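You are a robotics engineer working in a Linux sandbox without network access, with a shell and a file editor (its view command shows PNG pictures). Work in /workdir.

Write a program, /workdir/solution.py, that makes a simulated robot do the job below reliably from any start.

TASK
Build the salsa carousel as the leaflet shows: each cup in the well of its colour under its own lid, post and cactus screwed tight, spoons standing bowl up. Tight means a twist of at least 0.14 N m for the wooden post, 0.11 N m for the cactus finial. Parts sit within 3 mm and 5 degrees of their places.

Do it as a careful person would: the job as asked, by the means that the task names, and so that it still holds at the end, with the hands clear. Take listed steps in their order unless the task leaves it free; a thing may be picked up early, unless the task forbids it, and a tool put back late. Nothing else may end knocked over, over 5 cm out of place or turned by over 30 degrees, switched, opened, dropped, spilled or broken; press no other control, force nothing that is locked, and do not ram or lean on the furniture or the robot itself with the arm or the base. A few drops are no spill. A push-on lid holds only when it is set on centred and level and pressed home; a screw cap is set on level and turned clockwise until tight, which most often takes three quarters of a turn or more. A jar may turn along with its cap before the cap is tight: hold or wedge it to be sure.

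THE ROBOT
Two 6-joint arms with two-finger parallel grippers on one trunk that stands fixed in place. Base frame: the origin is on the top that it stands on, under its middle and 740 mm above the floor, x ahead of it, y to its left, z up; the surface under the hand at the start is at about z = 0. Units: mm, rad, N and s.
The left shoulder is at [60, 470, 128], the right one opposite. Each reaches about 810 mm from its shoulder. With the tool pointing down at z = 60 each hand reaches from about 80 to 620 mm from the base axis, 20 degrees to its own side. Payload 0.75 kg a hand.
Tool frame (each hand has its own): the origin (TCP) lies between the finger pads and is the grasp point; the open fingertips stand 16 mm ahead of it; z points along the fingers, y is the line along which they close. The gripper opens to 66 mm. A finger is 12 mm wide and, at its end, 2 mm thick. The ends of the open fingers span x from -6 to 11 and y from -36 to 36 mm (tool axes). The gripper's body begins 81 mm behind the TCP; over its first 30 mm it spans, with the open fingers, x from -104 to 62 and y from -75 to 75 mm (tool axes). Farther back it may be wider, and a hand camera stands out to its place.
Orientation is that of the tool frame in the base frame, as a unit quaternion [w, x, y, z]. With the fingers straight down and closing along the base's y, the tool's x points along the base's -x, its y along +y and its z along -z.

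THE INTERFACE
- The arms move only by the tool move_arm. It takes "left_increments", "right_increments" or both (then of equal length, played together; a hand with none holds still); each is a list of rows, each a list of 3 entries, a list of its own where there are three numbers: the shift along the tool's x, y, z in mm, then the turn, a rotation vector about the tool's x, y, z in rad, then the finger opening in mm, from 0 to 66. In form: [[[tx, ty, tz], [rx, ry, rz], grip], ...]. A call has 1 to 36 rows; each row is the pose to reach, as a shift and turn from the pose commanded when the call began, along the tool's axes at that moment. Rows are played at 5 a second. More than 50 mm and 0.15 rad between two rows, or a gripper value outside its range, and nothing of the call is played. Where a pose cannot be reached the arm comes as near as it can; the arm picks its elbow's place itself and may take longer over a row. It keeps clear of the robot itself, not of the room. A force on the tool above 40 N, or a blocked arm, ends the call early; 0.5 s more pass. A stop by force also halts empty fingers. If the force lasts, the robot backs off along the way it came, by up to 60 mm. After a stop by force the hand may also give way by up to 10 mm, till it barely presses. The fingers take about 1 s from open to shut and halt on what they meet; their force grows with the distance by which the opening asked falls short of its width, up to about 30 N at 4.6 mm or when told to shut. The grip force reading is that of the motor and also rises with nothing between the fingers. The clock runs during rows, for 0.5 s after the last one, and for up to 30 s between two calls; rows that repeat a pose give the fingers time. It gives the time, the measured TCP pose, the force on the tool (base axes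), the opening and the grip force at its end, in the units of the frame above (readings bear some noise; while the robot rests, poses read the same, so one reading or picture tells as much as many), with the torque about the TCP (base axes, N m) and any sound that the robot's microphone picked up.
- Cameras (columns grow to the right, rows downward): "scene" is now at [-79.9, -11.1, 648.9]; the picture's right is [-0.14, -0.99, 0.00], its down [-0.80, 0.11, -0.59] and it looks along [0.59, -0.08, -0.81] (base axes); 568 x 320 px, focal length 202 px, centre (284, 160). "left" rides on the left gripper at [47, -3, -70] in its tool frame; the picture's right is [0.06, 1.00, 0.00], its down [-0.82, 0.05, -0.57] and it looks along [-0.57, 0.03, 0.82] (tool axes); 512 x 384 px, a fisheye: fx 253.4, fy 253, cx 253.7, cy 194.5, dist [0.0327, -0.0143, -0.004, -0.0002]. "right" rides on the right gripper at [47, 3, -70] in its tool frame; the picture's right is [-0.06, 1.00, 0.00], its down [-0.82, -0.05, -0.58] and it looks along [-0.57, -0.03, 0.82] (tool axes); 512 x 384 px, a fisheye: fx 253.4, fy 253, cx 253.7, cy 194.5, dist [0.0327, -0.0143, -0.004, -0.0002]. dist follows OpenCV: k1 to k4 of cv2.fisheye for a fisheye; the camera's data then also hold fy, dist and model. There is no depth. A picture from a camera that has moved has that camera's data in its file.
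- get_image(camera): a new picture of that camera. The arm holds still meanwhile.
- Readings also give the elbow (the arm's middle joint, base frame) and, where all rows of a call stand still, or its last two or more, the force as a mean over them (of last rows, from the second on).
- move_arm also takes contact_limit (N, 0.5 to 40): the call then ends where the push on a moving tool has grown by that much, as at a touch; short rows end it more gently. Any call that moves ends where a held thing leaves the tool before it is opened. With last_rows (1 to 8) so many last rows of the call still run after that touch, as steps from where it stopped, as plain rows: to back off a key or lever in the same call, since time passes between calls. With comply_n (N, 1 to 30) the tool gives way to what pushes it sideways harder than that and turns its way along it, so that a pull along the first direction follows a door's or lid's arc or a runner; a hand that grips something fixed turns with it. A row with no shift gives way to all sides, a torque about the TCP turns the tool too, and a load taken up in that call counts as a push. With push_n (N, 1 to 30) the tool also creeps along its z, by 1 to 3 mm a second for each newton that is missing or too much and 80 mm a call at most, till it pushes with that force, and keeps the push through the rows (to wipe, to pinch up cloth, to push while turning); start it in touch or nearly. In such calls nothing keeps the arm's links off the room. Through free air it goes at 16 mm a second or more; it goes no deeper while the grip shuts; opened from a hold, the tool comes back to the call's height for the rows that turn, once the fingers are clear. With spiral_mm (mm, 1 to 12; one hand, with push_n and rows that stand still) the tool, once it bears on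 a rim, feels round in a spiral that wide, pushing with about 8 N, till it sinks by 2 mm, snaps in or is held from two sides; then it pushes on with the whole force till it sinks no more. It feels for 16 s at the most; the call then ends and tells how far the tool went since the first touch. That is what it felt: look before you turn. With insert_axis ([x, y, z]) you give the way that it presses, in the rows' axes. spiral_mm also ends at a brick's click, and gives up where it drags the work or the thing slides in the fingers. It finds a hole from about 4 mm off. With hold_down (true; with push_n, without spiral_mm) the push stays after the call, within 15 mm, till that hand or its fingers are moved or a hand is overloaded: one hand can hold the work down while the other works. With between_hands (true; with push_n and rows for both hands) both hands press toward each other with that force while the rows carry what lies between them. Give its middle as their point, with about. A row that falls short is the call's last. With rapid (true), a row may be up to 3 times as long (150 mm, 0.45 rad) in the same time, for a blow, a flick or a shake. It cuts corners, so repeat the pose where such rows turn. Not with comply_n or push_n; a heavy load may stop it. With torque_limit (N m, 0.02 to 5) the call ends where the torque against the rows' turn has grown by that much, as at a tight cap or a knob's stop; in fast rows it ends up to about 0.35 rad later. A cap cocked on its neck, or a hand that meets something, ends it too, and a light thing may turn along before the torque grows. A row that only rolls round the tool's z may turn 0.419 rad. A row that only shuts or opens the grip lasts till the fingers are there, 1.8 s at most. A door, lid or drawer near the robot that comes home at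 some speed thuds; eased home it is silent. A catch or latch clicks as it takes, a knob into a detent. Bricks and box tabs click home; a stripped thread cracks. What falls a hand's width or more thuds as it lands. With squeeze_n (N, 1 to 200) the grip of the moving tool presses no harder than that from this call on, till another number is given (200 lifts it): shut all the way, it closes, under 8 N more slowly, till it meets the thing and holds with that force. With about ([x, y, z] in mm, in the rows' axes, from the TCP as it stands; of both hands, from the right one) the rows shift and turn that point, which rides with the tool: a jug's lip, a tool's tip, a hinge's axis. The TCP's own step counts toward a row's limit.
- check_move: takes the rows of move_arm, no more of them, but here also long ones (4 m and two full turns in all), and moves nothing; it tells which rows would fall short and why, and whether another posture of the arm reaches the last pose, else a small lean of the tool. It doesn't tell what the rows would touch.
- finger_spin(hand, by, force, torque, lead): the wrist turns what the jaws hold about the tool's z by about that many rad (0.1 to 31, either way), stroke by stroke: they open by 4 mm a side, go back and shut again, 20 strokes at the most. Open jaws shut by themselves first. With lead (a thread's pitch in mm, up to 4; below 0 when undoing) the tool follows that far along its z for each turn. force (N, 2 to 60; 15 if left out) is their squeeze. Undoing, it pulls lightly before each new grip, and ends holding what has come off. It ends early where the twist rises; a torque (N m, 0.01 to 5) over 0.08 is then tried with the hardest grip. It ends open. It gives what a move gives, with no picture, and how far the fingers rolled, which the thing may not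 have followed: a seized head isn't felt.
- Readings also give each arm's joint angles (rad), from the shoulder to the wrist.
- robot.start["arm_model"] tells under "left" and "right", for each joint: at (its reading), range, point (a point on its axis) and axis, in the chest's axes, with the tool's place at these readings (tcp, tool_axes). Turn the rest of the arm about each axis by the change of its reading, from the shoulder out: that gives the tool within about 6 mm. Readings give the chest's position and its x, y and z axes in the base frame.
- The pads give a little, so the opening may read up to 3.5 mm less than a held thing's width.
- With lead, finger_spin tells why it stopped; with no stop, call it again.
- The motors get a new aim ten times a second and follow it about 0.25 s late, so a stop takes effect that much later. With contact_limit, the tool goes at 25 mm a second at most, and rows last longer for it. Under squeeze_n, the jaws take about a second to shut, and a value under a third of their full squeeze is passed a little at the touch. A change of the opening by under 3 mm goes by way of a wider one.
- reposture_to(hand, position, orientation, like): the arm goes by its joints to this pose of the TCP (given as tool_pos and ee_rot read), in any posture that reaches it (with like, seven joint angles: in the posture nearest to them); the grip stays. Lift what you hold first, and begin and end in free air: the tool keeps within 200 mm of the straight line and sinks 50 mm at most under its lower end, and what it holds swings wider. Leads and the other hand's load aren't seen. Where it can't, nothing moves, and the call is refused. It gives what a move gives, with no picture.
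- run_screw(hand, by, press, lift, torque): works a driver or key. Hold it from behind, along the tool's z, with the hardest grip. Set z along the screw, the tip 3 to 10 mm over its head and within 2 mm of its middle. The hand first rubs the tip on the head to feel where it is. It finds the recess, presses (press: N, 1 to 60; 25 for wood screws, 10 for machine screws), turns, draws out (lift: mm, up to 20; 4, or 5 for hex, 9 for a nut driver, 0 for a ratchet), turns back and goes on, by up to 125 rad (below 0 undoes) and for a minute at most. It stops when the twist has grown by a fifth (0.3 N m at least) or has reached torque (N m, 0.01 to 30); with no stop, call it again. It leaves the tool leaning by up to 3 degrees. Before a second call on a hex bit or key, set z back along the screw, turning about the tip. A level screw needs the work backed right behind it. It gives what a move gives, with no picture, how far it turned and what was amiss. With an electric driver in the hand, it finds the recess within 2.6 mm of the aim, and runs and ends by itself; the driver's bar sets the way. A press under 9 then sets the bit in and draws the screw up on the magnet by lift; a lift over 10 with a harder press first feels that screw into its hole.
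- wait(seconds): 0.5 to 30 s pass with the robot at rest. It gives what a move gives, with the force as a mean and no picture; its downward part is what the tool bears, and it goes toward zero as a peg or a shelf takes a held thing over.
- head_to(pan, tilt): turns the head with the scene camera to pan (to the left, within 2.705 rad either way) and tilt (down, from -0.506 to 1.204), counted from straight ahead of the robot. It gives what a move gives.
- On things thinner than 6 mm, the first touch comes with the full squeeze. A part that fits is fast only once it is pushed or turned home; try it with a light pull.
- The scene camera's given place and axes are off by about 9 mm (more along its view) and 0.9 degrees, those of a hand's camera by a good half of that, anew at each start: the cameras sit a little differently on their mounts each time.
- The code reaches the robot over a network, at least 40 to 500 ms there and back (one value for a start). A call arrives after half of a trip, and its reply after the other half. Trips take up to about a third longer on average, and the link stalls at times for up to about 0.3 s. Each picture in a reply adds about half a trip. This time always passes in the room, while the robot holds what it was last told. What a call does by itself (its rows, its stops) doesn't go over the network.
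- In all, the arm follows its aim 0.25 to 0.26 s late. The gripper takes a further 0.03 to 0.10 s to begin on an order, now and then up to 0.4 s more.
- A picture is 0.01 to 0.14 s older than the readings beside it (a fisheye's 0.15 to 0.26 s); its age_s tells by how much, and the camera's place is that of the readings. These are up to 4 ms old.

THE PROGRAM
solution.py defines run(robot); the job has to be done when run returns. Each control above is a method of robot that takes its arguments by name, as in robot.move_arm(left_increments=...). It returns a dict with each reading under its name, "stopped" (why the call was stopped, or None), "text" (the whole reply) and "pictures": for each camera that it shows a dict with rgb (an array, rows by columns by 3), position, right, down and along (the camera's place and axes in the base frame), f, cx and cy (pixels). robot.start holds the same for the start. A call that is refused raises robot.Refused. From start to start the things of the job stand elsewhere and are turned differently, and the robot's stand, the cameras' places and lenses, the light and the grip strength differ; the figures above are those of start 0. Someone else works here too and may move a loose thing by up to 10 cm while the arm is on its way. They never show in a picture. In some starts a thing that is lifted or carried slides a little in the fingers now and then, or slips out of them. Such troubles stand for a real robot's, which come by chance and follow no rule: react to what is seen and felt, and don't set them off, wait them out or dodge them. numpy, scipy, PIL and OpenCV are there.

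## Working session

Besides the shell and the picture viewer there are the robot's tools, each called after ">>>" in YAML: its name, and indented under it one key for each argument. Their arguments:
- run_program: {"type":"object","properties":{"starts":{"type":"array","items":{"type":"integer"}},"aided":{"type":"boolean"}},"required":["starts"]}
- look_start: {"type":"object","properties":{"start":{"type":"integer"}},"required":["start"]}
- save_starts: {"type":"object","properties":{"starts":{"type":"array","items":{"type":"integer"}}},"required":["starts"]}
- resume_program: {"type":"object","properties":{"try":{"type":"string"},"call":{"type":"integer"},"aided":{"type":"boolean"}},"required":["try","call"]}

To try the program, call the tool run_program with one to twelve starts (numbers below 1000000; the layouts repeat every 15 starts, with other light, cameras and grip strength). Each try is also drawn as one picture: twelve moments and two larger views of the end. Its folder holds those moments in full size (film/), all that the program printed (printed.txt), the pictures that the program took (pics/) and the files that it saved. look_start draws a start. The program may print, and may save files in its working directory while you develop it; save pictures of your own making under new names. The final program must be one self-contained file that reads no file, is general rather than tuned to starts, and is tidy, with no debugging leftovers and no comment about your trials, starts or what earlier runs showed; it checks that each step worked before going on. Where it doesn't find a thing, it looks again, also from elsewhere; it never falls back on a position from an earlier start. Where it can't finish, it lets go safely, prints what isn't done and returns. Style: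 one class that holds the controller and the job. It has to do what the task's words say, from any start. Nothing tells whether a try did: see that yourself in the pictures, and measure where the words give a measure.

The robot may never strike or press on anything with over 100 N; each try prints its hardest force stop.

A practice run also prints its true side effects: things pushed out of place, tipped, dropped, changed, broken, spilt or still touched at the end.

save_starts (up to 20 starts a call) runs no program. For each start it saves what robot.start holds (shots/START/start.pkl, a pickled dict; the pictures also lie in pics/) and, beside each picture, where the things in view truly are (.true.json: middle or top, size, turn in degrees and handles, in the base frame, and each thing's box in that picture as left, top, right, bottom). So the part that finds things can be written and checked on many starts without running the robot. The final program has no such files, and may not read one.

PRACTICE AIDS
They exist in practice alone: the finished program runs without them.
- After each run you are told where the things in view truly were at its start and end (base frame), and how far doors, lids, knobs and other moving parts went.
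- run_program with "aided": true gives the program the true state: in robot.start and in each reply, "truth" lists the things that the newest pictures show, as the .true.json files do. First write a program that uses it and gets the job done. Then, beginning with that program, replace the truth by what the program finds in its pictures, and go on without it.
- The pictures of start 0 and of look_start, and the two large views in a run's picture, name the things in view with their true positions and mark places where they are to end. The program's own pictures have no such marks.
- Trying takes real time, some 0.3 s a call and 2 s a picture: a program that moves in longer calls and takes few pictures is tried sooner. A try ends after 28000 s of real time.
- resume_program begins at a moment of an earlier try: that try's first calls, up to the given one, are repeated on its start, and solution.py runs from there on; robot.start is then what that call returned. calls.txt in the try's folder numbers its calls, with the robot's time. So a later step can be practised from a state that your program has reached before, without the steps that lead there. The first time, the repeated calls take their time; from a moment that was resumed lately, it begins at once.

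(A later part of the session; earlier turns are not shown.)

```bash
cd /workdir/dev && cat p7_job.py s1.py devwrap.py build.py lib.py sheet.py
```

```text
    # ----- Knowing where things are

    def tour(self):
        """Has a close look at every thing, which also teaches how the arms err."""
        for name in ("turntable", "rack", "foot", *self.things):
            thing = self.things[name]
            if name != "leaflet" and not thing.confirmed:
                if thing.found:
                    self.visit(thing, 150)
                if not thing.confirmed:
                    self.relocate(thing)

    def relocate(self, thing):
        """Searches for a thing that is not where it should be: with the head, then with the hands."""
        thing.found = thing.confirmed = False
        for arm in self.arms:
            self.park(arm)
        for pan, tilt in HEAD_ANGLES:
            self.read(self.robot.head_to(pan=pan, tilt=tilt))
            if self.search(self.photograph(), thing, least=0.35):
                self.visit(thing)
                if thing.confirmed:
                    return
                thing.found = False
                for arm in self.arms:
                    self.park(arm)
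        raise RuntimeError(f"the {thing.name} cannot be found")

    # ----- Grasping

    def plan(self, thing, host, seat):
        """The best arm and grasp to take a thing to a seat on a host, and the yaw that it then has there."""
        where, goal, best = self.place(thing), self.place(host) @ seat, SimpleNamespace(cost=np.inf)
        below = [(TABLE, np.eye(4))]
        for arm in self.arms:
            rooms = []
            for base in (thing.parent, host):
                near = self.lineage(base)
                rooms.append((below + [(each.body, self.place(each)) for each in near],
                              make_solids(self.obstacles(arm, [thing, *near]))))
            source = make_solids(rooms[0][0] + [(thing.body, where)]), rooms[0][1]
            target = make_solids(rooms[1][0]), rooms[1][1]
            for family in thing.grips:
                for tilt in family.tilts:
                    cost = family.cost + 4 * abs(tilt)
                    if cost >= best.cost:
                        continue
                    grasps = {azimuth: grasp_pose(family, azimuth, tilt) for azimuth in {*family.azimuths, *ROUND}}
                    taking, azimuth = min((self.posture_cost(
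                        arm, approach(where @ grasps[each], 30), family.width + 20, *source)
                        + 10 * abs((where @ grasps[each])[2, 1]), each) for each in family.azimuths)
                    if cost + taking >= best.cost:
                        continue
                    placing, final = min((self.posture_cost(
                        arm, approach(goal @ grasps[each], thing.entry + 12), family.width + 10, *target)
                        + 3 * (thing.body is SPOON) * abs(wrap(each - azimuth, np.pi)), each) for each in ROUND)
                    if cost + taking + placing < best.cost:
                        best = SimpleNamespace(cost=cost + taking + placing, arm=arm, grasp=grasps[azimuth], tilt=tilt,
                                               width=family.width, seat=seat @ pose(rotation=turn_z(final - azimuth)))
        return best if best.cost < np.inf else None

    def reach_for(self, arm, thing, grasp, width):
        """Brings the open fingers round a thing, looking on the way."""
        self.take_turn(arm)
        planned = self.place(thing)
        self.travel(arm, self.joints_for(arm, planned @ grasp @ pose(-60 * UP)), width + 20)
        for back, tolerance in ((24, 1.0), (0, 0.5), (0, 0.5), (0, 0.5)):
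            if not self.look(arm, thing):
                thing.found = False
                raise RuntimeError(f"the {thing.name} is not where it was")
            if strides(planned, self.place(thing), np.repeat([20, 0.3], 3)) > 1:
                raise RuntimeError(f"the {thing.name} has moved")
            target = self.place(thing) @ grasp @ pose(-back * UP)
            if strides(arm.relative, target, np.repeat([1, 0.02], 3)) < 1:
                break
            self.settle(arm, target, tolerance)

    def close_on(self, arm, thing, width):
        self.play(arm, [], 0, rests=2)
        if not width - 4.5 < arm.width < width + 2.5:
            self.play(arm, [], width + 20, rests=2)
            self.loosen(thing, 5 * ON_TABLE)
            raise RuntimeError(f"the fingers did not close on the {thing.name}")

    def pick(self, plan, thing):
        arm = plan.arm
        self.reach_for(arm, thing, plan.grasp, plan.width)
        self.close_on(arm, thing, plan.width)
        self.attach(thing, arm)
        arm.held, thing.seat = thing, None
        self.loosen(thing, [1, 1, 0.5, 0.02, 0.02, 0.02])
        self.slide(arm, pose(30 * UP) @ arm.relative, 6)
        self.loosen(arm, [0.3, 0.3, 1, 0.003, 0.003, 0.001])
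        self.check_hold(arm)

    def check_hold(self, arm, *others):
        thing = arm.held
        self.loosen(thing, [0.3, 0.3, 0.3, 0.008, 0.008, 0.008])
        self.look(arm, thing, *others)
        if not thing.seen:
            raise RuntimeError(f"the {thing.name} is not in the hand as it should be")

    def let_go(self, arm, host):
        thing = arm.held
        self.relax(arm)
        self.attach(thing, host)
        arm.held = None
        self.play(arm, [], arm.width + 12, rests=3)
        self.loosen(thing, [1, 1, 1, 0.02, 0.02, 0.02])
        self.slide(arm, arm.relative @ pose(-45 * UP))

    # ----- Setting things in their places

    def over(self, arm, host, seat, height, aside=(0, 0, 0)):
        """The tool pose that holds its thing on the seat's axis, at this height."""
        goal, where = self.place(host) @ seat, self.place(arm.held)
        return pose(goal[:3, 3] + height * goal[:3, 2] + aside,
                    align(where[:3, 2], goal[:3, 2]) @ where[:3, :3]) @ inverse(arm.held.relative)

    def offset(self, thing, host, seat):
        """Where a thing is against its seat, and the angle by which it leans."""
        relative = inverse(self.place(host) @ seat) @ self.place(thing)
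        return relative[:3, 3], np.arccos(min(relative[2, 2], 1))

    def lower(self, arm, host, seat):
        """Lowers the held thing along the seat's axis till it bears on something. Gives the height left."""
        height = self.offset(arm.held, host, seat)[0][2]
        while True:
            height = max(height - 10, -5)
            self.slide(arm, self.over(arm, host, seat, height), 3, free=False)
            left = self.offset(arm.held, host, seat)[0][2]
            if left - height > 5 or height == -5:
                return left

    def insert(self, arm, host, seat):
        thing = arm.held
        tool = self.place(host) @ seat @ pose((thing.entry + 14) * UP) @ inverse(thing.relative)
        for distance in (thing.body.bound + 40, 0):
            aside = distance * unit(tool[:3, 0] * [1, 1, 0])
            joints = solve_joints(arm.chain, pose(aside) @ tool, arm.error)
            if joints is not None:
                self.travel(arm, joints)
                self.check_hold(arm, host)
        for _ in range(3):
            self.settle(arm, self.over(arm, host, seat, thing.entry + 4))
            self.check_hold(arm)
            if strides(arm.relative, self.over(arm, host, seat, thing.entry + 4), np.repeat([0.7, 0.012], 3)) < 1:
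                break
        left = self.lower(arm, host, seat)
        if left > 2.5:
            raise RuntimeError(f"the {thing.name} stuck {left:.0f} mm above its place")

    def confirm(self, arm, thing, host, seat):
        self.loosen(self.things["foot"], 0.7 * ON_TABLE)
        self.look(arm, thing)
        shift, lean = self.offset(thing, host, seat)
        if not thing.seen or np.linalg.norm(shift) > 2.5 or lean > 0.07:
            raise RuntimeError(f"the {thing.name} does not sit in its place")
        thing.seat = seat
        upright = pose(seat[:3, 3], align(thing.relative[:3, 2], UP) @ thing.relative[:3, :3])
        self.tie(thing, host, upright, np.diag([1 / 0.5, 1 / 0.5, 1 / 0.3, 1 / 0.006, 1 / 0.006, 0]) ** 2)

    def fit(self, thing, host, seat):
        if not thing.found:
            self.relocate(thing)
        plan = self.plan(thing, host, seat)
        if plan is None:
            raise RuntimeError(f"no grasp takes the {thing.name} to its place")
        self.pick(plan, thing)
        self.insert(plan.arm, host, plan.seat)
        self.let_go(plan.arm, host)
        self.confirm(plan.arm, thing, host, seat)

    def prepare(self):
        for arm in self.arms:
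            self.calibrate_camera(arm)
            self.park(arm)
        self.survey()
        self.tour()
def script(b):
    T=b.things; foot=T['foot']
    if RESUME is None: b.prepare(); b.checkpoint('prepared')
    steps=[(T['ring'],foot,pose(12*UP)),(T['turntable'],foot,pose(20*UP)),(T['collar'],foot,pose(54*UP))]
    steps+=[(T[c+' cup'],T['turntable'],pose(w)) for c,w in zip(WELL_COLOURS,WELLS)]
    steps+=[(T[c+' lid'],T[c+' cup'],pose(41.8*UP)) for c in WELL_COLOURS]
    for t,h,s in steps:
        if t.seat is None: b.fit(t,h,s); b.checkpoint(t.name)


# ======== DEV ONLY ========
import pickle, time, os, traceback, json
np.set_printoptions(precision=1, suppress=True, linewidth=200)
TRUE = {'turntable': 'wooden turntable', 'foot': 'carousel foot', 'ring': 'glide ring', 'collar': 'brass collar'}
for c in WELL_COLOURS: TRUE[c + ' cup'] = c + ' salsa cup'; TRUE[c + ' lid'] = c + ' cup lid'
DEG = np.array([1, 1, 1, 57.3, 57.3, 57.3])
class Spy:
    def __init__(s, robot, n=0):
        s.robot, s.start, s.Refused, s.n, s.log, s.truth, s.f, s.reply = robot, robot.start, robot.Refused, n, [], {}, open('dev.txt', 'w', 1), None
    def say(s, *a): print(f'[{s.n}]', *a, file=s.f)
    def __getattr__(s, name):
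        def call(**k):
            s.n += 1
            try: r = getattr(s.robot, name)(**k)
            except s.Refused as e: s.say('REFUSED', name, e); raise
            s.log.append((s.n, name, k, {a: ({c: {x: y for x, y in p.items() if x != 'rgb'} for c, p in b.items()} if a == 'pictures' else b) for a, b in r.items()}))
            if name != 'get_image': s.reply = r
            t = r.get('truth')
            if t is not None: s.truth = {x['name']: x for x in (t['things'] if isinstance(t, dict) else t)}
            extra = [l for l in r['text'].split('\n') if not l.startswith(('t:', 'left_', 'right_', 'chest', 'head', 'left joints', 'right joints'))]
            if name != 'get_image' and (extra or r['stopped']): s.say('TEXT', name, r['stopped'], extra)
            return r
        return call
def overlay(b, view, z=1.5):
    im = cv2.resize(np.clip(view.rgb, 0, 255).astype(np.uint8), None, fx=z, fy=z, interpolation=cv2.INTER_CUBIC)
    bl = cv2.resize(view.blind.astype(np.uint8), im.shape[1::-1], interpolation=cv2.INTER_NEAREST) > 0; im[bl, 2] = im[bl, 2] // 2 + 60
    view.pose = b.place(view.camera)
    for t in b.things.values():
        if not t.found or (t.seen is None and view.dist is not None): continue
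        w = b.place(t); e = body_edges(view, t.body, w, b.scene(but=[t])); col = {True: (0, 255, 0), False: (255, 0, 0), None: (255, 0, 255)}[t.seen]
        for u in project(view, apply(w, e.points)): cv2.circle(im, (int(((u[0] + .5) * z - .5) * 16), int(((u[1] + .5) * z - .5) * 16)), 10, col, -1, cv2.LINE_AA, 4)
    return im
class Dev(CarouselBuilder):
    def say(s, *a): s.robot.say(*a)
    def accept(s, node, camera, fit, floor):
        m = twist_between(s.place(node), fit.pose); r = super().accept(node, camera, fit, floor)
        s.notes = getattr(s, 'notes', []) + [f'{node.name}:{fit.share:.2f}/{np.linalg.norm(m[:3]):.1f}/{np.linalg.norm(m[3:])*57:.1f}' + (f'!{r:.0f}' if r > 12 else '')]
        return r
    def look(s, arm, *wanted):
        s.notes = []; r = super().look(arm, *wanted)
        os.makedirs('ov', exist_ok=True); cv2.imwrite(f'ov/{s.robot.n:04d}.jpg', overlay(s, s.view)[..., ::-1])
        tr = ''
        for t in wanted:
            x = s.robot.truth.get(TRUE.get(t.name))
            if x: tr += f" {t.name} err {apply(s.place(t), t.body.middle) - x['centre']} tilt {x['tilt']}/{np.degrees(np.arccos(min(1,s.place(t)[2,2]))):.1f}"
        s.say('look', arm.name, [t.name for t in wanted], r, ' '.join(s.notes), 'FAIL:' + ','.join(n for n, t in s.things.items() if t.seen is False), tr)
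        return r
    def play(s, arm, path, opening=None, rests=1, free=True, **o):
        q0, s0 = arm.joints, arm.sense; r = super().play(arm, path, opening, rests, free, **o)
        goal = path[-1] if len(path) else q0
        m = twist_between(forward(arm.chain, goal, arm.error)[0], arm.relative) * DEG
        s.robot.log.append((s.robot.n, 'play', arm.name, dict(q0=q0, s0=s0, goal=goal, q=arm.joints, cmd=arm.command, sense=arm.sense, free=free, held=arm.held and arm.held.name, n=len(path))))
        s.say('  play', arm.name[0], len(path), 'at', arm.relative[:3, 3], 'miss', m, 'w', arm.width, 'F', np.array(r[arm.name + '_force']), 'Tz', r[arm.name + '_wrist_torque'][2], '' if free else 'contact')
        return r
    def plan(s, thing, host, seat):
        t = time.process_time(); p = super().plan(thing, host, seat)
        s.say('PLAN', thing.name, p and (p.arm.name, round(p.cost, 1), round(np.degrees(p.tilt))), 'cpu', round(time.process_time() - t, 1)); return p
    def lower(s, arm, host, seat):
        r = super().lower(arm, host, seat); o = s.offset(arm.held, host, seat); s.say('LOWERED', arm.held.name, o[0], round(np.degrees(o[1]), 1)); return r
    def confirm(s, arm, thing, host, seat):
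        try: return super().confirm(arm, thing, host, seat)
        finally: s.say('CONFIRM', thing.name, thing.seat is not None)
    def offset(s, thing, host, seat):
        r = super().offset(thing, host, seat)
        if thing.parent not in s.arms: s.say('offset', thing.name, r[0], round(np.degrees(r[1]), 1))
        return r
    def checkpoint(s, label):
        d = {k: v for k, v in s.__dict__.items() if k not in ('robot', 'view')}
        pickle.dump(d, open(f'ck_{s.robot.n:04d}.pkl', 'wb')); s.say('CHECKPOINT', label, 't', s.robot.reply and s.robot.reply['t'], 'cpu', round(time.process_time()), 'wall', round(time.time() - T0))
T0 = time.time()
def dev_start(robot, resume=None):
    if resume is None: return Dev(Spy(robot))
    b = Dev.__new__(Dev); b.__dict__.update(pickle.load(open(resume, 'rb'))); b.robot = Spy(robot, int(resume[-8:-4]))
    fresh = {d['name']: d for d in inventory()}
    for n, t in b.things.items(): t.__dict__.update(fresh[n])
    return b
def run(robot):
    b = dev_start(robot, RESUME)
    try: script(b)
    except Exception: b.say(traceback.format_exc()); print(traceback.format_exc()[-600:])
    finally: b.checkpoint('end'); pickle.dump(b.robot.log, open('log.pkl', 'wb'))
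import glob,sys,os
d=os.path.dirname(os.path.abspath(__file__))
src=''.join(open(f).read() for f in sorted(glob.glob(d+'/p[0-9]_*.py')))
if len(sys.argv)>1 and sys.argv[1]!='final':
    resume=None
    if len(sys.argv)>2: resume=glob.glob(f'/workdir/runs/{sys.argv[2]}*/ck_{int(sys.argv[3]):04d}.pkl')[0]
    src+=open(d+'/devwrap.py').read()+f'RESUME = {resume!r}\n'+open(f'{d}/{sys.argv[1]}.py').read()
compile(src,'solution.py','exec'); open('/workdir/solution.py','w').write(src); print(len(src.split('\n')),'lines')
import os,pickle,glob,time,json,sys
os.environ.setdefault('OMP_NUM_THREADS','1'); os.environ.setdefault('OPENBLAS_NUM_THREADS','1')
_d=os.path.dirname(os.path.abspath(__file__))
def source(): return ''.join(open(f).read() for f in sorted(glob.glob(_d+'/p[0-9]_*.py')))
open('/tmp/_all.py','w').write(source())
exec(compile(source(),'/tmp/_all.py','exec'))
from sheet import sheet
np.set_printoptions(precision=2,suppress=True,linewidth=200)
def Rq(q): return Rotation.from_quat([q[1],q[2],q[3],q[0]]).as_matrix()
def loadlog(run): return pickle.load(open(glob.glob(f'/workdir/runs/{run}*/log.pkl')[0],'rb'))
TRUE={'turntable':'wooden turntable','foot':'carousel foot','ring':'glide ring','collar':'brass collar'}
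for c in WELL_COLOURS: TRUE[c+' cup']=c+' salsa cup'; TRUE[c+' lid']=c+' cup lid'
def overlay(b,view,z=1.5):
    im=cv2.resize(np.clip(view.rgb,0,255).astype(np.uint8),None,fx=z,fy=z,interpolation=cv2.INTER_CUBIC)
    bl=cv2.resize(view.blind.astype(np.uint8),im.shape[1::-1],interpolation=cv2.INTER_NEAREST)>0; im[bl]=im[bl]//2+np.array([0,0,60],np.uint8)
    view.pose=b.place(view.camera)
    for t in b.things.values():
        if not t.found: continue
        w=b.place(t); e=body_edges(view,t.body,w,b.scene(but=[t])); col={True:(0,255,0),False:(255,0,0),None:(255,0,255)}[getattr(t,'seen',None)]
        for u in project(view,apply(w,e.points)): cv2.circle(im,(int(((u[0]+.5)*z-.5)*16),int(((u[1]+.5)*z-.5)*16)),12,col,-1,cv2.LINE_AA,4)
    return im
def rundir(run): return glob.glob(f'/workdir/runs/{run}*/')[0]
def pictures(run):
    """(call, camera, picture, last readings) of a dev run."""
    L=loadlog(run); fs=[f for f in sorted(glob.glob(rundir(run)+'pics/*.png'),key=lambda f:int(os.path.basename(f).split('_')[0])) if not os.path.basename(f).startswith('000')]; out=[]; last=None
    for e in L:
        if e[1]=='get_image':
            c=e[2]['camera']; p=dict(e[3]['pictures'][c]); f=fs[len(out)]; assert c in f; p['file']=f; out.append((e[0],c,p,last))
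        elif e[1] in('move_arm','head_to','wait','finger_spin'): last=e[3]
    return out
def loadrgb(p): p=dict(p); p['rgb']=cv2.imread(p['file'])[...,::-1].copy(); return p
import cv2,numpy as np,sys,glob
def sheet(ims,cols,out='/tmp/a.png',labels=None):
    ims=[np.ascontiguousarray(i) for i in ims]
    h=max(i.shape[0] for i in ims); w=max(i.shape[1] for i in ims)
    rows=(len(ims)+cols-1)//cols
    W=np.zeros((rows*h,cols*w,3),np.uint8)
    for k,i in enumerate(ims):
        y,x=(k//cols)*h,(k%cols)*w
        W[y:y+i.shape[0],x:x+i.shape[1]]=i
        if labels is not None: cv2.putText(W,str(labels[k]),(x+3,y+14),0,.5,(255,0,255),1)
    cv2.imwrite(out,W[...,::-1])
if __name__=='__main__':
    run=glob.glob(f'/workdir/runs/{sys.argv[1]}*')[0]; fs=sorted(glob.glob(run+'/pics/*.png'))
    a,b,cols,sc=int(sys.argv[2]),int(sys.argv[3]),int(sys.argv[4]),float(sys.argv[5])
    sheet([cv2.resize(cv2.imread(f)[...,::-1],None,fx=sc,fy=sc,interpolation=cv2.INTER_AREA if sc<1 else cv2.INTER_CUBIC) for f in fs[a:b]],cols,labels=[f'{a+i}:'+f.split('/')[-1][:-4] for i,f in enumerate(fs[a:b])])
```

```bash
cd /workdir/dev && cat p2_vision.py
```

```text
# ---------------------------------------------------------------------------------------------
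# Vision. Things are found by matching drawn templates, and measured by fitting their edges.
# A scene is a list of (body, pose).

OPPONENT = np.array([[0.25, 0.25, 0.25], [0.71, -0.71, 0], [0.41, 0.41, -0.82]], np.float32)
RGB = np.array(list(COLOURS.values()), np.float32)
TABLE_LOW, TABLE_HIGH = np.array([-60, -620]), np.array([660, 660])


def tint(rgb):
    """Log brightness and two hues that hardly change with the light."""
    total = rgb.sum(-1, keepdims=True) + 40
    return np.concatenate([0.2 * np.log(total), rgb @ OPPONENT[1:].T * 2 / total], -1).astype(np.float32)


TINTS = tint(RGB) - tint(RGB[0])


def make_view(picture):
    rgb = np.asarray(picture["rgb"]).astype(np.float32)
    axes = rotation_of(np.stack([picture["right"], picture["down"], picture["along"]], 1))
    dist = picture["dist"] if picture.get("model") == "fisheye" else None
    unlit = cv2.morphologyEx((cv2.blur(rgb, (5, 5)).max(2) < 9).astype(np.uint8), cv2.MORPH_OPEN, np.ones((9, 9)))
    return SimpleNamespace(
        pose=pose(picture["position"], axes), rgb=rgb, dist=dist, blind=cv2.dilate(unlit, np.ones((11, 11))) > 0,
        focal=np.array([picture["f"], picture.get("fy", picture["f"])]), centre=np.array([picture["cx"], picture["cy"]]))


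def fisheye_stretch(dist, angle):
    square = angle * angle
    return 1 + square * (dist[0] + square * (dist[1] + square * (dist[2] + square * dist[3])))


def project(view, points):
    local = (points - view.pose[:3, 3]) @ view.pose[:3, :3]
    if view.dist is None:
        return view.centre + view.focal * local[..., :2] / np.maximum(local[..., 2:], 1e-3)
    radius = np.hypot(local[..., :1], local[..., 1:2]) + 1e-9
    angle = np.minimum(np.arctan2(radius, local[..., 2:]), 1.6)
    return view.centre + view.focal * local[..., :2] / radius * angle * fisheye_stretch(view.dist, angle)


def rays(view, pixels):
    plane = (np.asarray(pixels, float) - view.centre) / view.focal
    radius = np.hypot(plane[..., :1], plane[..., 1:]) + 1e-12
    angle = np.arctan(radius) if view.dist is None else np.minimum(radius, 1.6)
    for _ in range(0 if view.dist is None else 3):
        angle = np.minimum(radius / fisheye_stretch(view.dist, angle), 1.6)
    return np.concatenate([plane * np.sin(angle) / radius, np.cos(angle)], -1) @ view.pose[:3, :3].T


def at_height(view, pixels, height):
    direction, eye = rays(view, pixels), view.pose[:3, 3]
    return eye + direction * (height - eye[2]) / np.minimum(direction[..., 2:], -1e-3)


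def on_table(points):
    return ((points[..., :2] > TABLE_LOW) & (points[..., :2] < TABLE_HIGH)).all(-1)


def pixel_grid(left, top, columns, rows, step):
    return np.stack(np.meshgrid(left + step * np.arange(columns), top + step * np.arange(rows)), -1)


def visible(view, pixels):
    rows, columns = view.blind.shape
    x, y = pixels[..., 0], pixels[..., 1]
    blind = view.blind[np.clip(y, 0, rows - 1).astype(int), np.clip(x, 0, columns - 1).astype(int)]
    return (x > 2) & (x < columns - 3) & (y > 2) & (y < rows - 3) & ~blind


def blind_out(view, points, margin):
    """Leaves the hull of these points out of every measurement."""
    ahead = points[(points - view.pose[:3, 3]) @ view.pose[:3, 2] > 5]
    if len(ahead) > 2:
        mask = np.zeros(view.blind.shape, np.uint8)
        hull = cv2.convexHull(np.clip(project(view, ahead), -3000, 3000).round().astype(np.int32))
        view.blind = view.blind | (cv2.dilate(cv2.fillConvexPoly(mask, hull, 1), np.ones((2 * margin + 1,) * 2)) > 0)


def develop(view):
    """Evens out the light and the colour cast, taking the bare table as grey."""
    small, (rows, columns) = view.rgb[2::4, 2::4], view.blind.shape
    grid = pixel_grid(2, 2, small.shape[1], small.shape[0], 4)
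    hue = tint(small)
    bare = on_table(at_height(view, grid, 0)) & ~view.blind[2::4, 2::4] & (np.hypot(hue[..., 1], hue[..., 2]) < 0.12)
    if bare.sum() < 100:
        bare = ~view.blind[2::4, 2::4]
    bare &= small.sum(2) > 0.55 * np.percentile(small.sum(2)[bare], 70)
    view.rgb = view.rgb * (RGB[0] / np.maximum(np.median(small[bare], 0), 20))
    view.image, hue = view.rgb @ OPPONENT.T, tint(view.rgb[2::4, 2::4])
    weight = (bare & (np.hypot(hue[..., 1], hue[..., 2]) < 0.05)).astype(np.float32)
    ground = cv2.GaussianBlur((hue - tint(RGB[0])) * weight[..., None], (0, 0), 5)
    ground /= cv2.GaussianBlur(weight, (0, 0), 5)[..., None] + 0.02
    view.tint = (tint(view.rgb) - tint(RGB[0]) - cv2.resize(ground, (columns, rows))) * ~view.blind[..., None]
    smooth = cv2.GaussianBlur(view.image, (0, 0), 1.0)
    view.slope = np.stack(np.gradient(smooth, axis=(1, 0)), 2) * ~view.blind[..., None, None]


def hit_piece(piece, origin, directions):
    """Distance along each ray to the piece and the material there, in the piece's frame."""
    with np.errstate(all="ignore"):
        if piece.outline is None:
            planes = np.stack([(-piece.half - origin) / directions, (piece.half - origin) / directions])
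            enter, leave = planes.min(0).max(1), planes.max(0).min(1)
            return np.where((enter < leave) & (enter > 0), enter, np.inf), np.full(len(enter), piece.material)
        (r0, z0), (r1, z1), rise = piece.outline[:-1].T, piece.outline[1:].T, directions[:, 2:]
        slope = (r1 - r0) / np.where(z0 == z1, 1, z1 - z0)
        radius = r0 + slope * (origin[2] - z0)
        flat, across = (directions[:, :2] ** 2).sum(1)[:, None], (directions[:, :2] @ origin[:2])[:, None]
        a, b = flat - (slope * rise) ** 2, across - radius * slope * rise
        root = np.sqrt(b * b - a * (origin[:2] @ origin[:2] - radius ** 2))
        depth = np.full(a.shape, np.inf)
        for t in ((-b - root) / a, (-b + root) / a):
            height = origin[2] + t * rise
            depth = np.where((t > 0) & (t < depth) & ((height - z0) * (height - z1) <= 0), t, depth)
        t = (z0 - origin[2]) / rise
        r = np.sqrt(origin[:2] @ origin[:2] + 2 * t * across + t * t * flat)
        depth = np.where(z0 == z1, np.where((t > 0) & ((r - r0) * (r - r1) <= 0), t, np.inf), depth)
    return depth.min(1), piece.material[depth.argmin(1)]


def cast(view, pixels, scene):
    """The material, the number of the body and its distance at each pixel."""
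    eye, directions = view.pose[:3, 3], rays(view, pixels.reshape(-1, 2))
    depth = np.full(len(directions), np.inf)
    material, owner = np.zeros(len(depth), int), np.full(len(depth), -1)

    def passing(chosen, centre, radius):
        offset = centre - eye
        return chosen[offset @ offset - (directions[chosen] @ offset) ** 2 < radius ** 2]

    for number, (body, where) in enumerate(scene):
        near = passing(np.arange(len(depth)), apply(where, body.middle), body.bound)
        for piece in body.pieces if len(near) else ():
            frame = where @ piece.pose
            hits = passing(near, frame[:3, 3], np.linalg.norm(piece.half))
            if len(hits):
                found, made_of = hit_piece(piece, (eye - frame[:3, 3]) @ frame[:3, :3], directions[hits] @ frame[:3, :3])
                closer = found < depth[hits]
                hits = hits[closer]
                depth[hits], material[hits], owner[hits] = found[closer], made_of[closer], number
    return [array.reshape(pixels.shape[:-1]) for array in (material, owner, depth)]


def line_points(start, end, step):
    count = int(np.clip(np.linalg.norm(end - start) / step + 0.7, 1, 60))
    return start + ((np.arange(count) + 0.5) / count)[:, None] * (end - start), np.tile(unit(end - start), (count, 1))


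def piece_contour(piece, eye, step):
    """Runs of points, with their tangents, where a piece may show an edge."""
    if piece.outline is None:
        corners = np.array(list(product((-1, 1), repeat=3)))
        return [line_points(a * piece.half, b * piece.half, step)
                for a, b in combinations(corners, 2) if (a != b).sum() == 1]
    runs = []
    for radius, height in piece.outline[piece.outline[:, 0] > 0]:
        angles = np.linspace(0, 2 * np.pi, int(np.clip(2 * np.pi * radius / step, 12, 160)), endpoint=False)
        outward = np.stack([np.cos(angles), np.sin(angles), 0 * angles], 1)
        runs.append((radius * outward + height * UP, outward[:, [1, 0, 2]] * [-1, 1, 0]))
    for (r0, z0), (r1, z1) in zip(piece.outline[:-1], piece.outline[1:]):
        cosine = (r0 + (r1 - r0) * (eye[2] - z0) / (z1 - z0)) / (np.hypot(*eye[:2]) + 1e-9) if z0 != z1 else 1
        for side in (-1, 1) if abs(cosine) < 1 else ():
            outward = level(heading(eye) + side * np.arccos(cosine))
            runs.append(line_points(r0 * outward + z0 * UP, r1 * outward + z1 * UP, step))
    return runs


def edge_normals(view, points, tangents):
    pixels = project(view, points)
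    along = unit(project(view, points + 0.05 * tangents) - pixels)
    return pixels, along[:, ::-1] * [1, -1]


def body_edges(view, body, where, others):
    """The edges that a body should show, each with the step in colour across it."""
    eye, points, tangents = view.pose[:3, 3], [], []
    step = min(np.linalg.norm(apply(where, body.middle) - eye) * 4 / view.focal[0], body.bound / 6)
    for piece in body.pieces:
        for run, along in piece_contour(piece, apply(inverse(where @ piece.pose), eye), step):
            points.append(apply(piece.pose, run))
            tangents.append(along @ piece.pose[:3, :3].T)
    points = np.vstack(points)
    pixels, normals = edge_normals(view, apply(where, points), np.vstack(tangents) @ where[:3, :3].T)
    seen = visible(view, pixels)
    points, pixels, normals = points[seen], pixels[seen], normals[seen]
    material, owner, depth = cast(view, np.stack([pixels - 0.15 * normals, pixels + 0.15 * normals]),
                                  [(body, where), *others])
    contrast = (RGB[material[1]] - RGB[material[0]]) @ OPPONENT.T
    distance = np.linalg.norm(apply(where, points) - eye, axis=1)
    real = ((np.linalg.norm(contrast, axis=1) > 18) & (material != MATERIAL["mixed"]).all(0)
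            & (np.where(owner == 0, depth, np.inf).min(0) < np.inf) & (depth.min(0) > distance - 6))
    return SimpleNamespace(points=points[real], normals=normals[real], contrast=unit(contrast[real]))


def seek_edges(view, pixels, edges, reach):
    """How far along each normal the likeliest edge lies, and how strong it is."""
    pitch = 0.5 if reach < 5 else 1.0
    offsets = np.arange(-reach - 2 * pitch, reach + 2.01 * pitch, pitch)
    line = pixels[:, None] + offsets[None, :, None] * edges.normals[:, None]
    profile = 0
    for aside in (-1, 0, 1):
        where = (line + aside * (edges.normals[:, None, ::-1] * [-1, 1])).astype(np.float32)
        profile = profile + cv2.remap(view.image, where, None, cv2.INTER_CUBIC, borderMode=cv2.BORDER_REPLICATE) / 3
    slope = (profile[:, 2:] - profile[:, :-2]) / (2 * pitch)
    strength = np.maximum(np.einsum("nkc,nc->nk", slope, edges.contrast), 0) ** 2 / (np.linalg.norm(slope, axis=2) + 1e-6)
    before, at, after = strength[:, :-2], strength[:, 1:-1], strength[:, 2:]
    score = at * ((at >= after) & (at > before) & visible(view, line[:, 2:-2])) * np.exp(-0.5 * (offsets[2:-2] / reach) ** 2)
    best = np.arange(len(pixels)), score.argmax(1)
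    curve = np.minimum(before[best] - 2 * at[best] + after[best], -1e-6)
    return offsets[2:-2][best[1]] + 0.5 * pitch * np.clip((before[best] - after[best]) / curve, -1, 1), score[best]


def pixel_jacobian(view, points, about):
    """The pixels of some points, and how a twist about a point moves them."""
    pixels = project(view, points)
    shift = np.stack([project(view, points + 0.01 * axis) - pixels for axis in np.eye(3)], 2) * 100
    return pixels, np.concatenate([shift, np.cross((points - about)[:, None], shift)], 2)


def best_shift(view, pixels, edges, spread):
    """The shift in the picture, likely under this spread, at which the edges show best."""
    reach = int(min(3 * np.sqrt(spread.diagonal().max()), 44) / 2) + 1
    shifts = pixel_grid(-2 * reach, -2 * reach, 2 * reach + 1, 2 * reach + 1, 2).reshape(-1, 2)
    few = slice(None, None, len(pixels) // 90 + 1)
    spots = np.clip(pixels[few].round().astype(int) + shifts[:, None], 0, np.array(view.blind.shape[::-1]) - 1)
    slope = np.einsum("snac,na->snc", view.slope[spots[..., 1], spots[..., 0]], edges.normals[few].astype(np.float32))
    match = (slope * edges.contrast[few]).sum(2) / (np.linalg.norm(slope, axis=2) + 4)
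    return shifts[np.argmax(match.mean(1) - 0.006 * (shifts @ np.linalg.inv(spread) * shifts).sum(1))]


def fit_pose(view, find_edges, where, spread, coarse=(7,)):
    """Fits a pose, known to within this covariance of its twist, to the edges in the picture.

    Gives the pose, the information that the picture holds on it, and the share of edges that showed.
    """
    first, edges, prior = where, find_edges(where), np.linalg.inv(spread)
    result = SimpleNamespace(pose=where, information=None, share=0.0)
    if len(edges.points) < 12:
        return result
    pixels, jacobian = pixel_jacobian(view, apply(where, edges.points), where[:3, 3])
    mean = jacobian.mean(0)
    blur, reaches = mean @ spread @ mean.T + 0.25 * np.eye(2), (4, 2.5, 2)
    if blur.diagonal().max() > 3:
        where = twisted(where, spread @ mean.T @ np.linalg.solve(blur, best_shift(view, pixels, edges, blur)))
        reaches = (*coarse, *reaches)
    for reach in reaches:
        if reach > 2 and where is not first:
            edges = find_edges(where)
        if len(edges.points) < 12:
            return result
        pixels = project(view, apply(where, edges.points))
        offsets, strength = seek_edges(view, pixels, edges, reach)
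        target, trust = pixels + offsets[:, None] * edges.normals, np.clip(strength / 3 - 1, 0, 1)
        for scale in (reach / 2, reach / 3, reach / 4):
            pixels, jacobian = pixel_jacobian(view, apply(where, edges.points), where[:3, 3])
            jacobian, miss = np.einsum("na,nak->nk", edges.normals, jacobian), ((target - pixels) * edges.normals).sum(1)
            weight = trust / (1 + (miss / scale) ** 2) / (2 * scale) ** 2
            information, pull = jacobian.T @ (jacobian * weight[:, None]), jacobian.T @ (weight * miss)
            step = np.linalg.solve(information + prior, pull - prior @ twist_between(first, where))
            where = twisted(where, step)
    return SimpleNamespace(pose=where, information=information, pull=pull - information @ step,
                           share=np.mean((trust > 0.5) & (abs(miss) < 1.2)))


def table_sides(view):
    """How far the bare table reaches to the right and to the left, in a picture that shows all of it."""
    across = np.arange(TABLE_LOW[1], TABLE_HIGH[1], 5)
    pixels = project(view, np.dstack([*np.meshgrid(np.arange(150, 550, 10), across), np.zeros((len(across), 40))]))
    seen = visible(view, pixels)
    shade = cv2.remap(view.tint, pixels.astype(np.float32), None, cv2.INTER_LINEAR)
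    foreign = ((np.linalg.norm(shade, axis=2) > 0.05) & seen).sum(1) > np.maximum(0.75 * seen.sum(1), 6)
    return (across[foreign & (across < -400)].max(initial=TABLE_LOW[1]),
            across[foreign & (across > 560)].min(initial=TABLE_HIGH[1]))


def colour_spots(view, colour, size, height, count):
    """Places on the table, at this height, that show the most of a colour."""
    wanted = TINTS[MATERIAL[colour]]
    along = view.tint @ wanted / (wanted @ wanted)
    astray = np.linalg.norm(view.tint - along[..., None] * wanted, axis=2) / np.linalg.norm(wanted)
    likeness = (np.clip(np.minimum(along, 1) - 1.5 * astray, 0, 1) * ~view.blind).astype(np.float32)
    columns, rows = (TABLE_HIGH - TABLE_LOW) // 3
    grid = np.dstack([pixel_grid(*TABLE_LOW, columns, rows, 3), np.full((rows, columns), height)])
    plan = cv2.remap(likeness, project(view, grid).astype(np.float32), None, cv2.INTER_LINEAR)
    plan = cv2.GaussianBlur(plan, (0, 0), size / 6)
    peaks = (plan == cv2.dilate(plan, np.ones((int(size / 3) * 2 + 1,) * 2))) & (plan > 0.02)
    return grid[peaks][np.argsort(-plan[peaks])[:count]]


def match_template(view, scene, reach):
    """Slides a drawing of the scene over the picture, up to reach mm. Gives the best score and shift."""
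    body, where = scene[0]
    centre = apply(where, body.middle)
    corners = project(view, np.vstack([apply(place, shape.points) for shape, place in scene]))
    step = max(1, int(np.ptp(corners, axis=0).max() / 30))
    if step > 14:
        return 0.0, np.zeros(3)
    left, top = np.floor(corners.min(0)) - 3 * step
    columns, rows = (np.ptp(corners, axis=0) / step).astype(int) + 7
    material, owner, _ = cast(view, pixel_grid(left - step / 4, top - step / 4, 2 * columns, 2 * rows, step / 2), scene)
    drawing = cv2.GaussianBlur(cv2.resize(TINTS[material], (columns, rows), interpolation=cv2.INTER_AREA), (0, 0), 0.6)
    support = cv2.dilate((owner[::2, ::2] >= 0).astype(np.float32), np.ones((5, 5)))
    slack = int(np.clip(reach * view.focal[0] / np.linalg.norm(centre - view.pose[:3, 3]) / step, 2, 40))
    fine = pixel_grid(left - (slack + 0.25) * step, top - (slack + 0.25) * step,
                      2 * (columns + 2 * slack), 2 * (rows + 2 * slack), step / 2).astype(np.float32)
    patch, shown = (cv2.resize(layer, None, fx=0.5, fy=0.5, interpolation=cv2.INTER_AREA) for layer in (
        cv2.remap(view.tint, fine, None, cv2.INTER_LINEAR), visible(view, fine).astype(np.float32)))
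    energy = (cv2.matchTemplate((patch ** 2).sum(2), support, cv2.TM_CCORR)
              + cv2.matchTemplate(0.4 + 0.6 * shown, (drawing ** 2).sum(2), cv2.TM_CCORR))
    score = 2 * cv2.matchTemplate(patch * shown[..., None], drawing, cv2.TM_CCORR) / (energy + 1e-6)
    _, best, _, spot = cv2.minMaxLoc(score)
    return best, at_height(view, project(view, centre) + (np.array(spot) - slack) * step, centre[2]) - centre
```

```bash
cd /workdir && ls runs runs/009_start1 | head -60; ls shots start0 start0/pics; grep -E "PLAN|LOWERED|CONFIRM|offset|TEXT|CHECKPOINT" runs/009_start1/dev.txt | cut -c1-200
```

```text
runs:
002_start1
003_start0
004_start0
005_start1
006_start5
007_start17
007_start18
007_start19
007_start20
007_start21
007_start22
007_start23
007_start24
007_start25
007_start26
007_start27
007_start28
008_start1
009_start1

runs/009_start1:
calls.txt
ck_0028.pkl
ck_0075.pkl
ck_0121.pkl
ck_0174.pkl
ck_0219.pkl
dev.txt
film
film.png
log.pkl
ov
pics
printed.txt
solution.py
shots:
0
1
10
11
12
13
14
2
3
4
5
6
7
8
9

start0:
pics

start0/pics:
000_left.json
000_left.png
000_right.json
000_right.png
000_scene.json
000_scene.png
[28] CHECKPOINT prepared t 81.5 cpu 28 wall 73
[28] PLAN ring ('left', np.float64(2.5), 0) cpu 1.7
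[71] LOWERED ring [0.6 0.7 1. ] 0.8
[75] offset ring [ 0.7 -0.4  1.4] 1.1
[75] CONFIRM ring True
[75] CHECKPOINT ring t 153.9 cpu 36 wall 148
[75] PLAN turntable ('left', np.float64(2.5), 0) cpu 2.1
[117] LOWERED turntable [0.7 0.4 0.9] 0.7
[121] offset turntable [ 0.2 -1.   1.5] 0.1
[121] CONFIRM turntable True
[121] CHECKPOINT turntable t 223.8 cpu 45 wall 243
[121] PLAN collar ('left', np.float64(6.9), 12) cpu 1.6
[170] LOWERED collar [ 0.7 -1.2  0.4] 0.5
[174] offset collar [ 0.4 -1.3  0.5] 0.7
[174] CONFIRM collar True
[174] CHECKPOINT collar t 295.6 cpu 53 wall 328
[174] PLAN yellow cup ('left', np.float64(2.5), 0) cpu 2.4
[215] LOWERED yellow cup [ 1.1 -1.  -2.3] 0.2
[219] offset yellow cup [ 0.   0.5 -0.6] 1.3
[219] CONFIRM yellow cup True
[219] CHECKPOINT yellow cup t 361.3 cpu 63 wall 408
[219] PLAN blue cup None cpu 1.2
[219] CHECKPOINT end t 361.3 cpu 64 wall 409
```

View /workdir/start0/pics/000_scene.png

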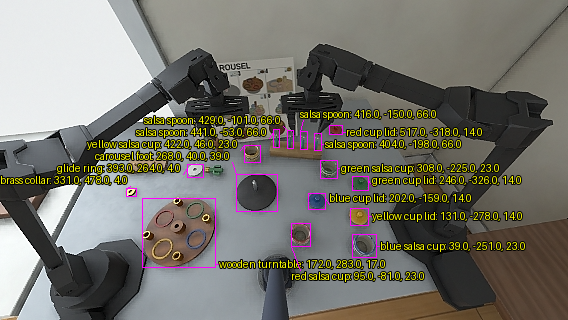

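```bash
cd /workdir && grep -E "look" runs/009_start1/dev.txt | cut -c1-170 | head -60; cat runs/009_start1/printed.txt | tail -30 | cut -c1-400
```

```text
[14] look left ['turntable'] True turntable:0.91/6.9/2.5 peg block:1.00/0.8/0.9 ring:0.77/0.9/0.1 collar:0.96/2.1/0.4 FAIL:  turntable err [-1.5 -0.7  0. ] tilt 0/0.0
[17] look right ['rack'] True rack:0.91/10.5/1.7 spoon 2:1.00/0.8/0.9 spoon 3:0.95/0.8/1.2 spoon 1:1.00/0.8/0.2 spoon 4:1.00/0.5/0.5 foot:0.78/1.3/0.2 blue lid:0.72/1.7/0
[19] look right ['yellow lid'] True blue cup:0.81/2.4/1.1 yellow lid:0.98/5.1/0.3 red cup:0.92/1.7/0.7 green lid:0.84/3.1/0.5 red lid:0.96/1.5/0.3 FAIL:  yellow lid err [
[21] look right ['yellow cup'] True yellow cup:0.86/3.4/0.6 blue lid:0.81/3.0/0.4 FAIL:  yellow cup err [-2.  -0.3  0. ] tilt 0/0.0
[23] look right ['green cup'] True green cup:0.72/1.1/0.3 FAIL:  green cup err [-3.9 -1.3  0. ] tilt 0/0.0
[26] look left ['cactus'] True cactus:0.87/1.7/2.6 FAIL: 
[28] look left ['post'] True peg block:0.96/3.4/0.1 post:0.89/2.6/0.6 FAIL: 
[30] look left ['ring'] True turntable:0.85/1.1/0.4 peg block:0.97/0.4/0.6 post:0.88/1.2/0.2 ring:0.73/1.1/0.1 FAIL:  ring err [-0.2 -1.6 -0. ] tilt 0/0.0
[36] look left ['ring'] True peg block:0.98/0.4/0.4 ring:0.72/0.6/0.2 post:0.83/0.3/0.0 FAIL:  ring err [-0.2 -1.6  0. ] tilt 0/0.0
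[38] look left ['ring'] True peg block:0.77/0.3/0.4 ring:0.71/0.3/0.1 FAIL:  ring err [-0.2 -1.6  0. ] tilt 0/0.0
[41] look left ['ring'] True peg block:1.00/0.2/0.3 ring:0.65/0.6/0.2 FAIL:  ring err [-0.1 -1.7  0.2] tilt 1/0.5
[43] look left ['ring', 'foot'] True foot:0.99/1.0/0.2 ring:0.66/0.3/0.2 collar:0.91/1.2/0.3 FAIL:  ring err [-1.8 -0.9  0.1] tilt 1/1.0 foot err [-2.5 -2.3 -0.5] tilt 0/
[45] look left ['ring', 'foot'] True foot:1.00/0.7/0.3 ring:0.77/0.1/0.2 spoon 4:0.93/1.3/0.7 FAIL:  ring err [-2.  -1.4 -0.3] tilt 0/0.1 foot err [-2.4 -2.3 -0.5] tilt 0
[51] look left ['ring'] True foot:0.99/0.5/0.9 ring:0.77/0.0/0.1 spoon 4:1.00/0.3/0.3 yellow cup:0.88/1.0/0.5 FAIL:  ring err [-1.6 -2.  -0.4] tilt 0/0.4
[57] look left ['ring'] True foot:0.98/0.3/0.5 ring:0.76/0.0/0.1 spoon 4:1.00/0.4/0.2 yellow cup:0.89/0.1/0.5 FAIL:  ring err [-2.2 -1.2 -0.3] tilt 0/0.2
[63] look left ['ring'] True foot:0.99/0.3/0.5 ring:0.78/0.0/0.0 spoon 4:1.00/0.5/0.3 yellow cup:0.90/0.4/0.6 FAIL:  ring err [-2.2 -1.4  0.6] tilt 0/0.2
[75] look left ['ring'] True foot:0.96/0.4/0.5 spoon 4:1.00/0.3/0.2 ring:0.97/1.0/0.5 FAIL:  ring err [-1.4 -1.6 -0.6] tilt 0/1.1
[77] look left ['turntable'] True turntable:0.90/0.5/0.2 peg block:0.97/0.4/0.4 collar:0.99/0.5/0.7 FAIL:  turntable err [-1.3 -1.4  0. ] tilt 0/0.0
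[83] look left ['turntable'] True turntable:0.90/0.4/0.2 FAIL:  turntable err [-1.3 -1.3  0. ] tilt 0/0.0
[85] look left ['turntable'] True turntable:0.89/0.5/0.1 FAIL:  turntable err [-1.3 -1.3  0. ] tilt 0/0.0
[88] look left ['turntable'] True turntable:0.90/0.4/0.1 FAIL:  turntable err [-0.8 -1.1 -0. ] tilt 0/0.4
[90] look left ['turntable', 'foot'] False turntable:0.95/0.1/0.0 FAIL:  turntable err [-1.6 -1.1  0.3] tilt 0/0.4 foot err [-1.8 -2.1 -0.5] tilt 0/0.0
[92] look left ['turntable', 'foot'] False turntable:0.93/0.1/0.0 FAIL:foot  turntable err [-1.3 -1.5 -1. ] tilt 0/0.2 foot err [-1.8 -2.1 -0.5] tilt 0/0.0
[98] look left ['turntable'] True turntable:0.93/0.0/0.0 FAIL:  turntable err [-1.5 -1.3 -0.4] tilt 0/0.4
[104] look left ['turntable'] True turntable:0.93/0.0/0.0 FAIL:  turntable err [-1.1 -1.8 -0.9] tilt 1/0.5
[110] look left ['turntable'] True turntable:0.94/0.0/0.0 FAIL:  turntable err [-1.8 -1.9 -0.6] tilt 0/0.1
[121] look left ['turntable'] True turntable:0.92/0.6/0.8 foot:0.88/0.3/0.4 spoon 4:0.97/0.2/0.3 yellow cup:0.84/0.4/0.3 FAIL:  turntable err [-1.9 -1.8 -0.5] tilt 0/0.1
[123] look left ['collar'] True turntable:0.95/2.0/0.2 yellow cup:0.95/0.5/0.5 collar:0.87/1.2/0.2 FAIL:  collar err [-1.9  0.2 -0. ] tilt 0/0.0
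[129] look left ['collar'] True yellow cup:0.98/0.8/0.6 collar:0.85/1.0/0.2 FAIL:  collar err [-1.9  0.2 -0. ] tilt 0/0.0
[135] look left ['collar'] True yellow cup:0.95/0.6/0.8 collar:0.75/1.1/0.1 FAIL:  collar err [-2.   0.2 -0. ] tilt 0/0.0
[141] look left ['collar'] True yellow cup:0.96/0.5/0.8 collar:0.77/1.1/0.1 FAIL:  collar err [-2.   0.2 -0.1] tilt 0/0.0
[144] look left ['collar'] True collar:0.81/1.9/0.9 FAIL:  collar err [-2.1 -0.3 -0.3] tilt 1/0.7
[146] look left ['collar', 'foot'] True turntable:0.90/1.2/0.2 foot:0.91/0.8/0.9 collar:0.67/0.4/0.5 FAIL:  collar err [-0.9 -1.3 -0.2] tilt 1/0.9 foot err [-1.9 -1.  -0.
[148] look left ['collar', 'foot'] True turntable:0.92/0.8/0.1 foot:1.00/0.3/0.4 collar:0.84/0.4/0.2 FAIL:  collar err [-0.9 -1.5 -0.4] tilt 0/0.5 foot err [-1.8 -1.  -0.
[154] look left ['collar'] True turntable:0.92/0.6/0.0 collar:0.85/0.4/0.2 FAIL:  collar err [-1.1 -2.1 -1.1] tilt 0/0.4
[160] look left ['collar'] True turntable:0.91/0.5/0.1 collar:0.85/0.4/0.2 FAIL:  collar err [-1.1 -1.9 -1.6] tilt 0/0.4
[166] look left ['collar'] True turntable:0.91/0.5/0.1 collar:0.85/0.2/0.1 FAIL:  collar err [-1.4 -2.  -1.2] tilt 1/0.3
[174] look left ['collar'] True turntable:0.88/0.5/0.2 foot:0.94/0.4/0.7 collar:0.82/0.2/0.4 FAIL:  collar err [-1.5 -1.9 -1.4] tilt 0/0.7
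[176] look left ['yellow cup'] True turntable:0.92/0.5/0.2 yellow cup:0.86/1.4/1.0 blue lid:0.87/0.3/0.2 FAIL:  yellow cup err [-3.1 -1.   0.1] tilt 0/0.0
[179] look left ['yellow cup'] True yellow cup:0.84/0.8/0.8 FAIL:  yellow cup err [-3.1 -1.1  0. ] tilt 0/0.0
[185] look left ['yellow cup'] True yellow cup:0.76/0.9/0.6 FAIL:  yellow cup err [-3.1 -1.1  0. ] tilt 0/0.0
[191] look left ['yellow cup'] True yellow cup:0.79/0.6/0.5 FAIL:  yellow cup err [-3.1 -1.1  0. ] tilt 0/0.0
[197] look left ['yellow cup'] True yellow cup:0.74/1.0/0.7 FAIL:  yellow cup err [-2.6 -1.   0.5] tilt 1/0.5
[199] look left ['yellow cup', 'turntable'] True turntable:0.88/0.8/0.2 yellow cup:0.55/2.0/1.0 FAIL:  yellow cup err [ 0.1 -4.  -2.3] tilt 3/2.7 turntable err [-2.1 -1.9
[201] look left ['yellow cup', 'turntable'] True turntable:0.85/0.3/0.2 rack:0.94/1.1/0.4 yellow cup:0.59/1.9/0.9 spoon 4:1.00/0.8/0.5 spoon 3:1.00/1.3/0.5 blue lid:1.00/
[207] look left ['yellow cup'] True turntable:0.85/0.8/0.8 rack:0.98/0.6/0.6 yellow cup:0.59/1.7/1.1 spoon 4:1.00/0.5/0.4 spoon 3:1.00/0.7/0.2 blue lid:0.94/0.9/0.2 colla
[213] look left ['yellow cup'] True turntable:0.87/0.7/0.6 rack:0.95/0.3/0.4 yellow cup:0.63/1.5/1.0 spoon 4:1.00/0.6/0.2 spoon 3:1.00/0.8/0.3 blue lid:0.93/0.6/0.1 colla
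[219] look left ['yellow cup'] True turntable:0.87/0.9/0.2 spoon 4:1.00/0.5/0.4 yellow cup:0.83/3.9/1.3 spoon 3:1.00/0.5/0.1 blue lid:0.95/0.3/0.1 collar:0.88/0.4/0.6 FAI
Traceback (most recent call last):
  File "solution.py", line 1444, in run
    try: script(b)
         ~~~~~~^^^
  File "solution.py", line 1455, in script
    if t.seat is None: b.fit(t,h,s); b.checkpoint(t.name)
                       ~~~~~^^^^^^^
  File "solution.py", line 1352, in fit
    raise RuntimeError(f"no grasp takes the {thing.name} to its place")
RuntimeError: no grasp takes the blue cup to its place
```

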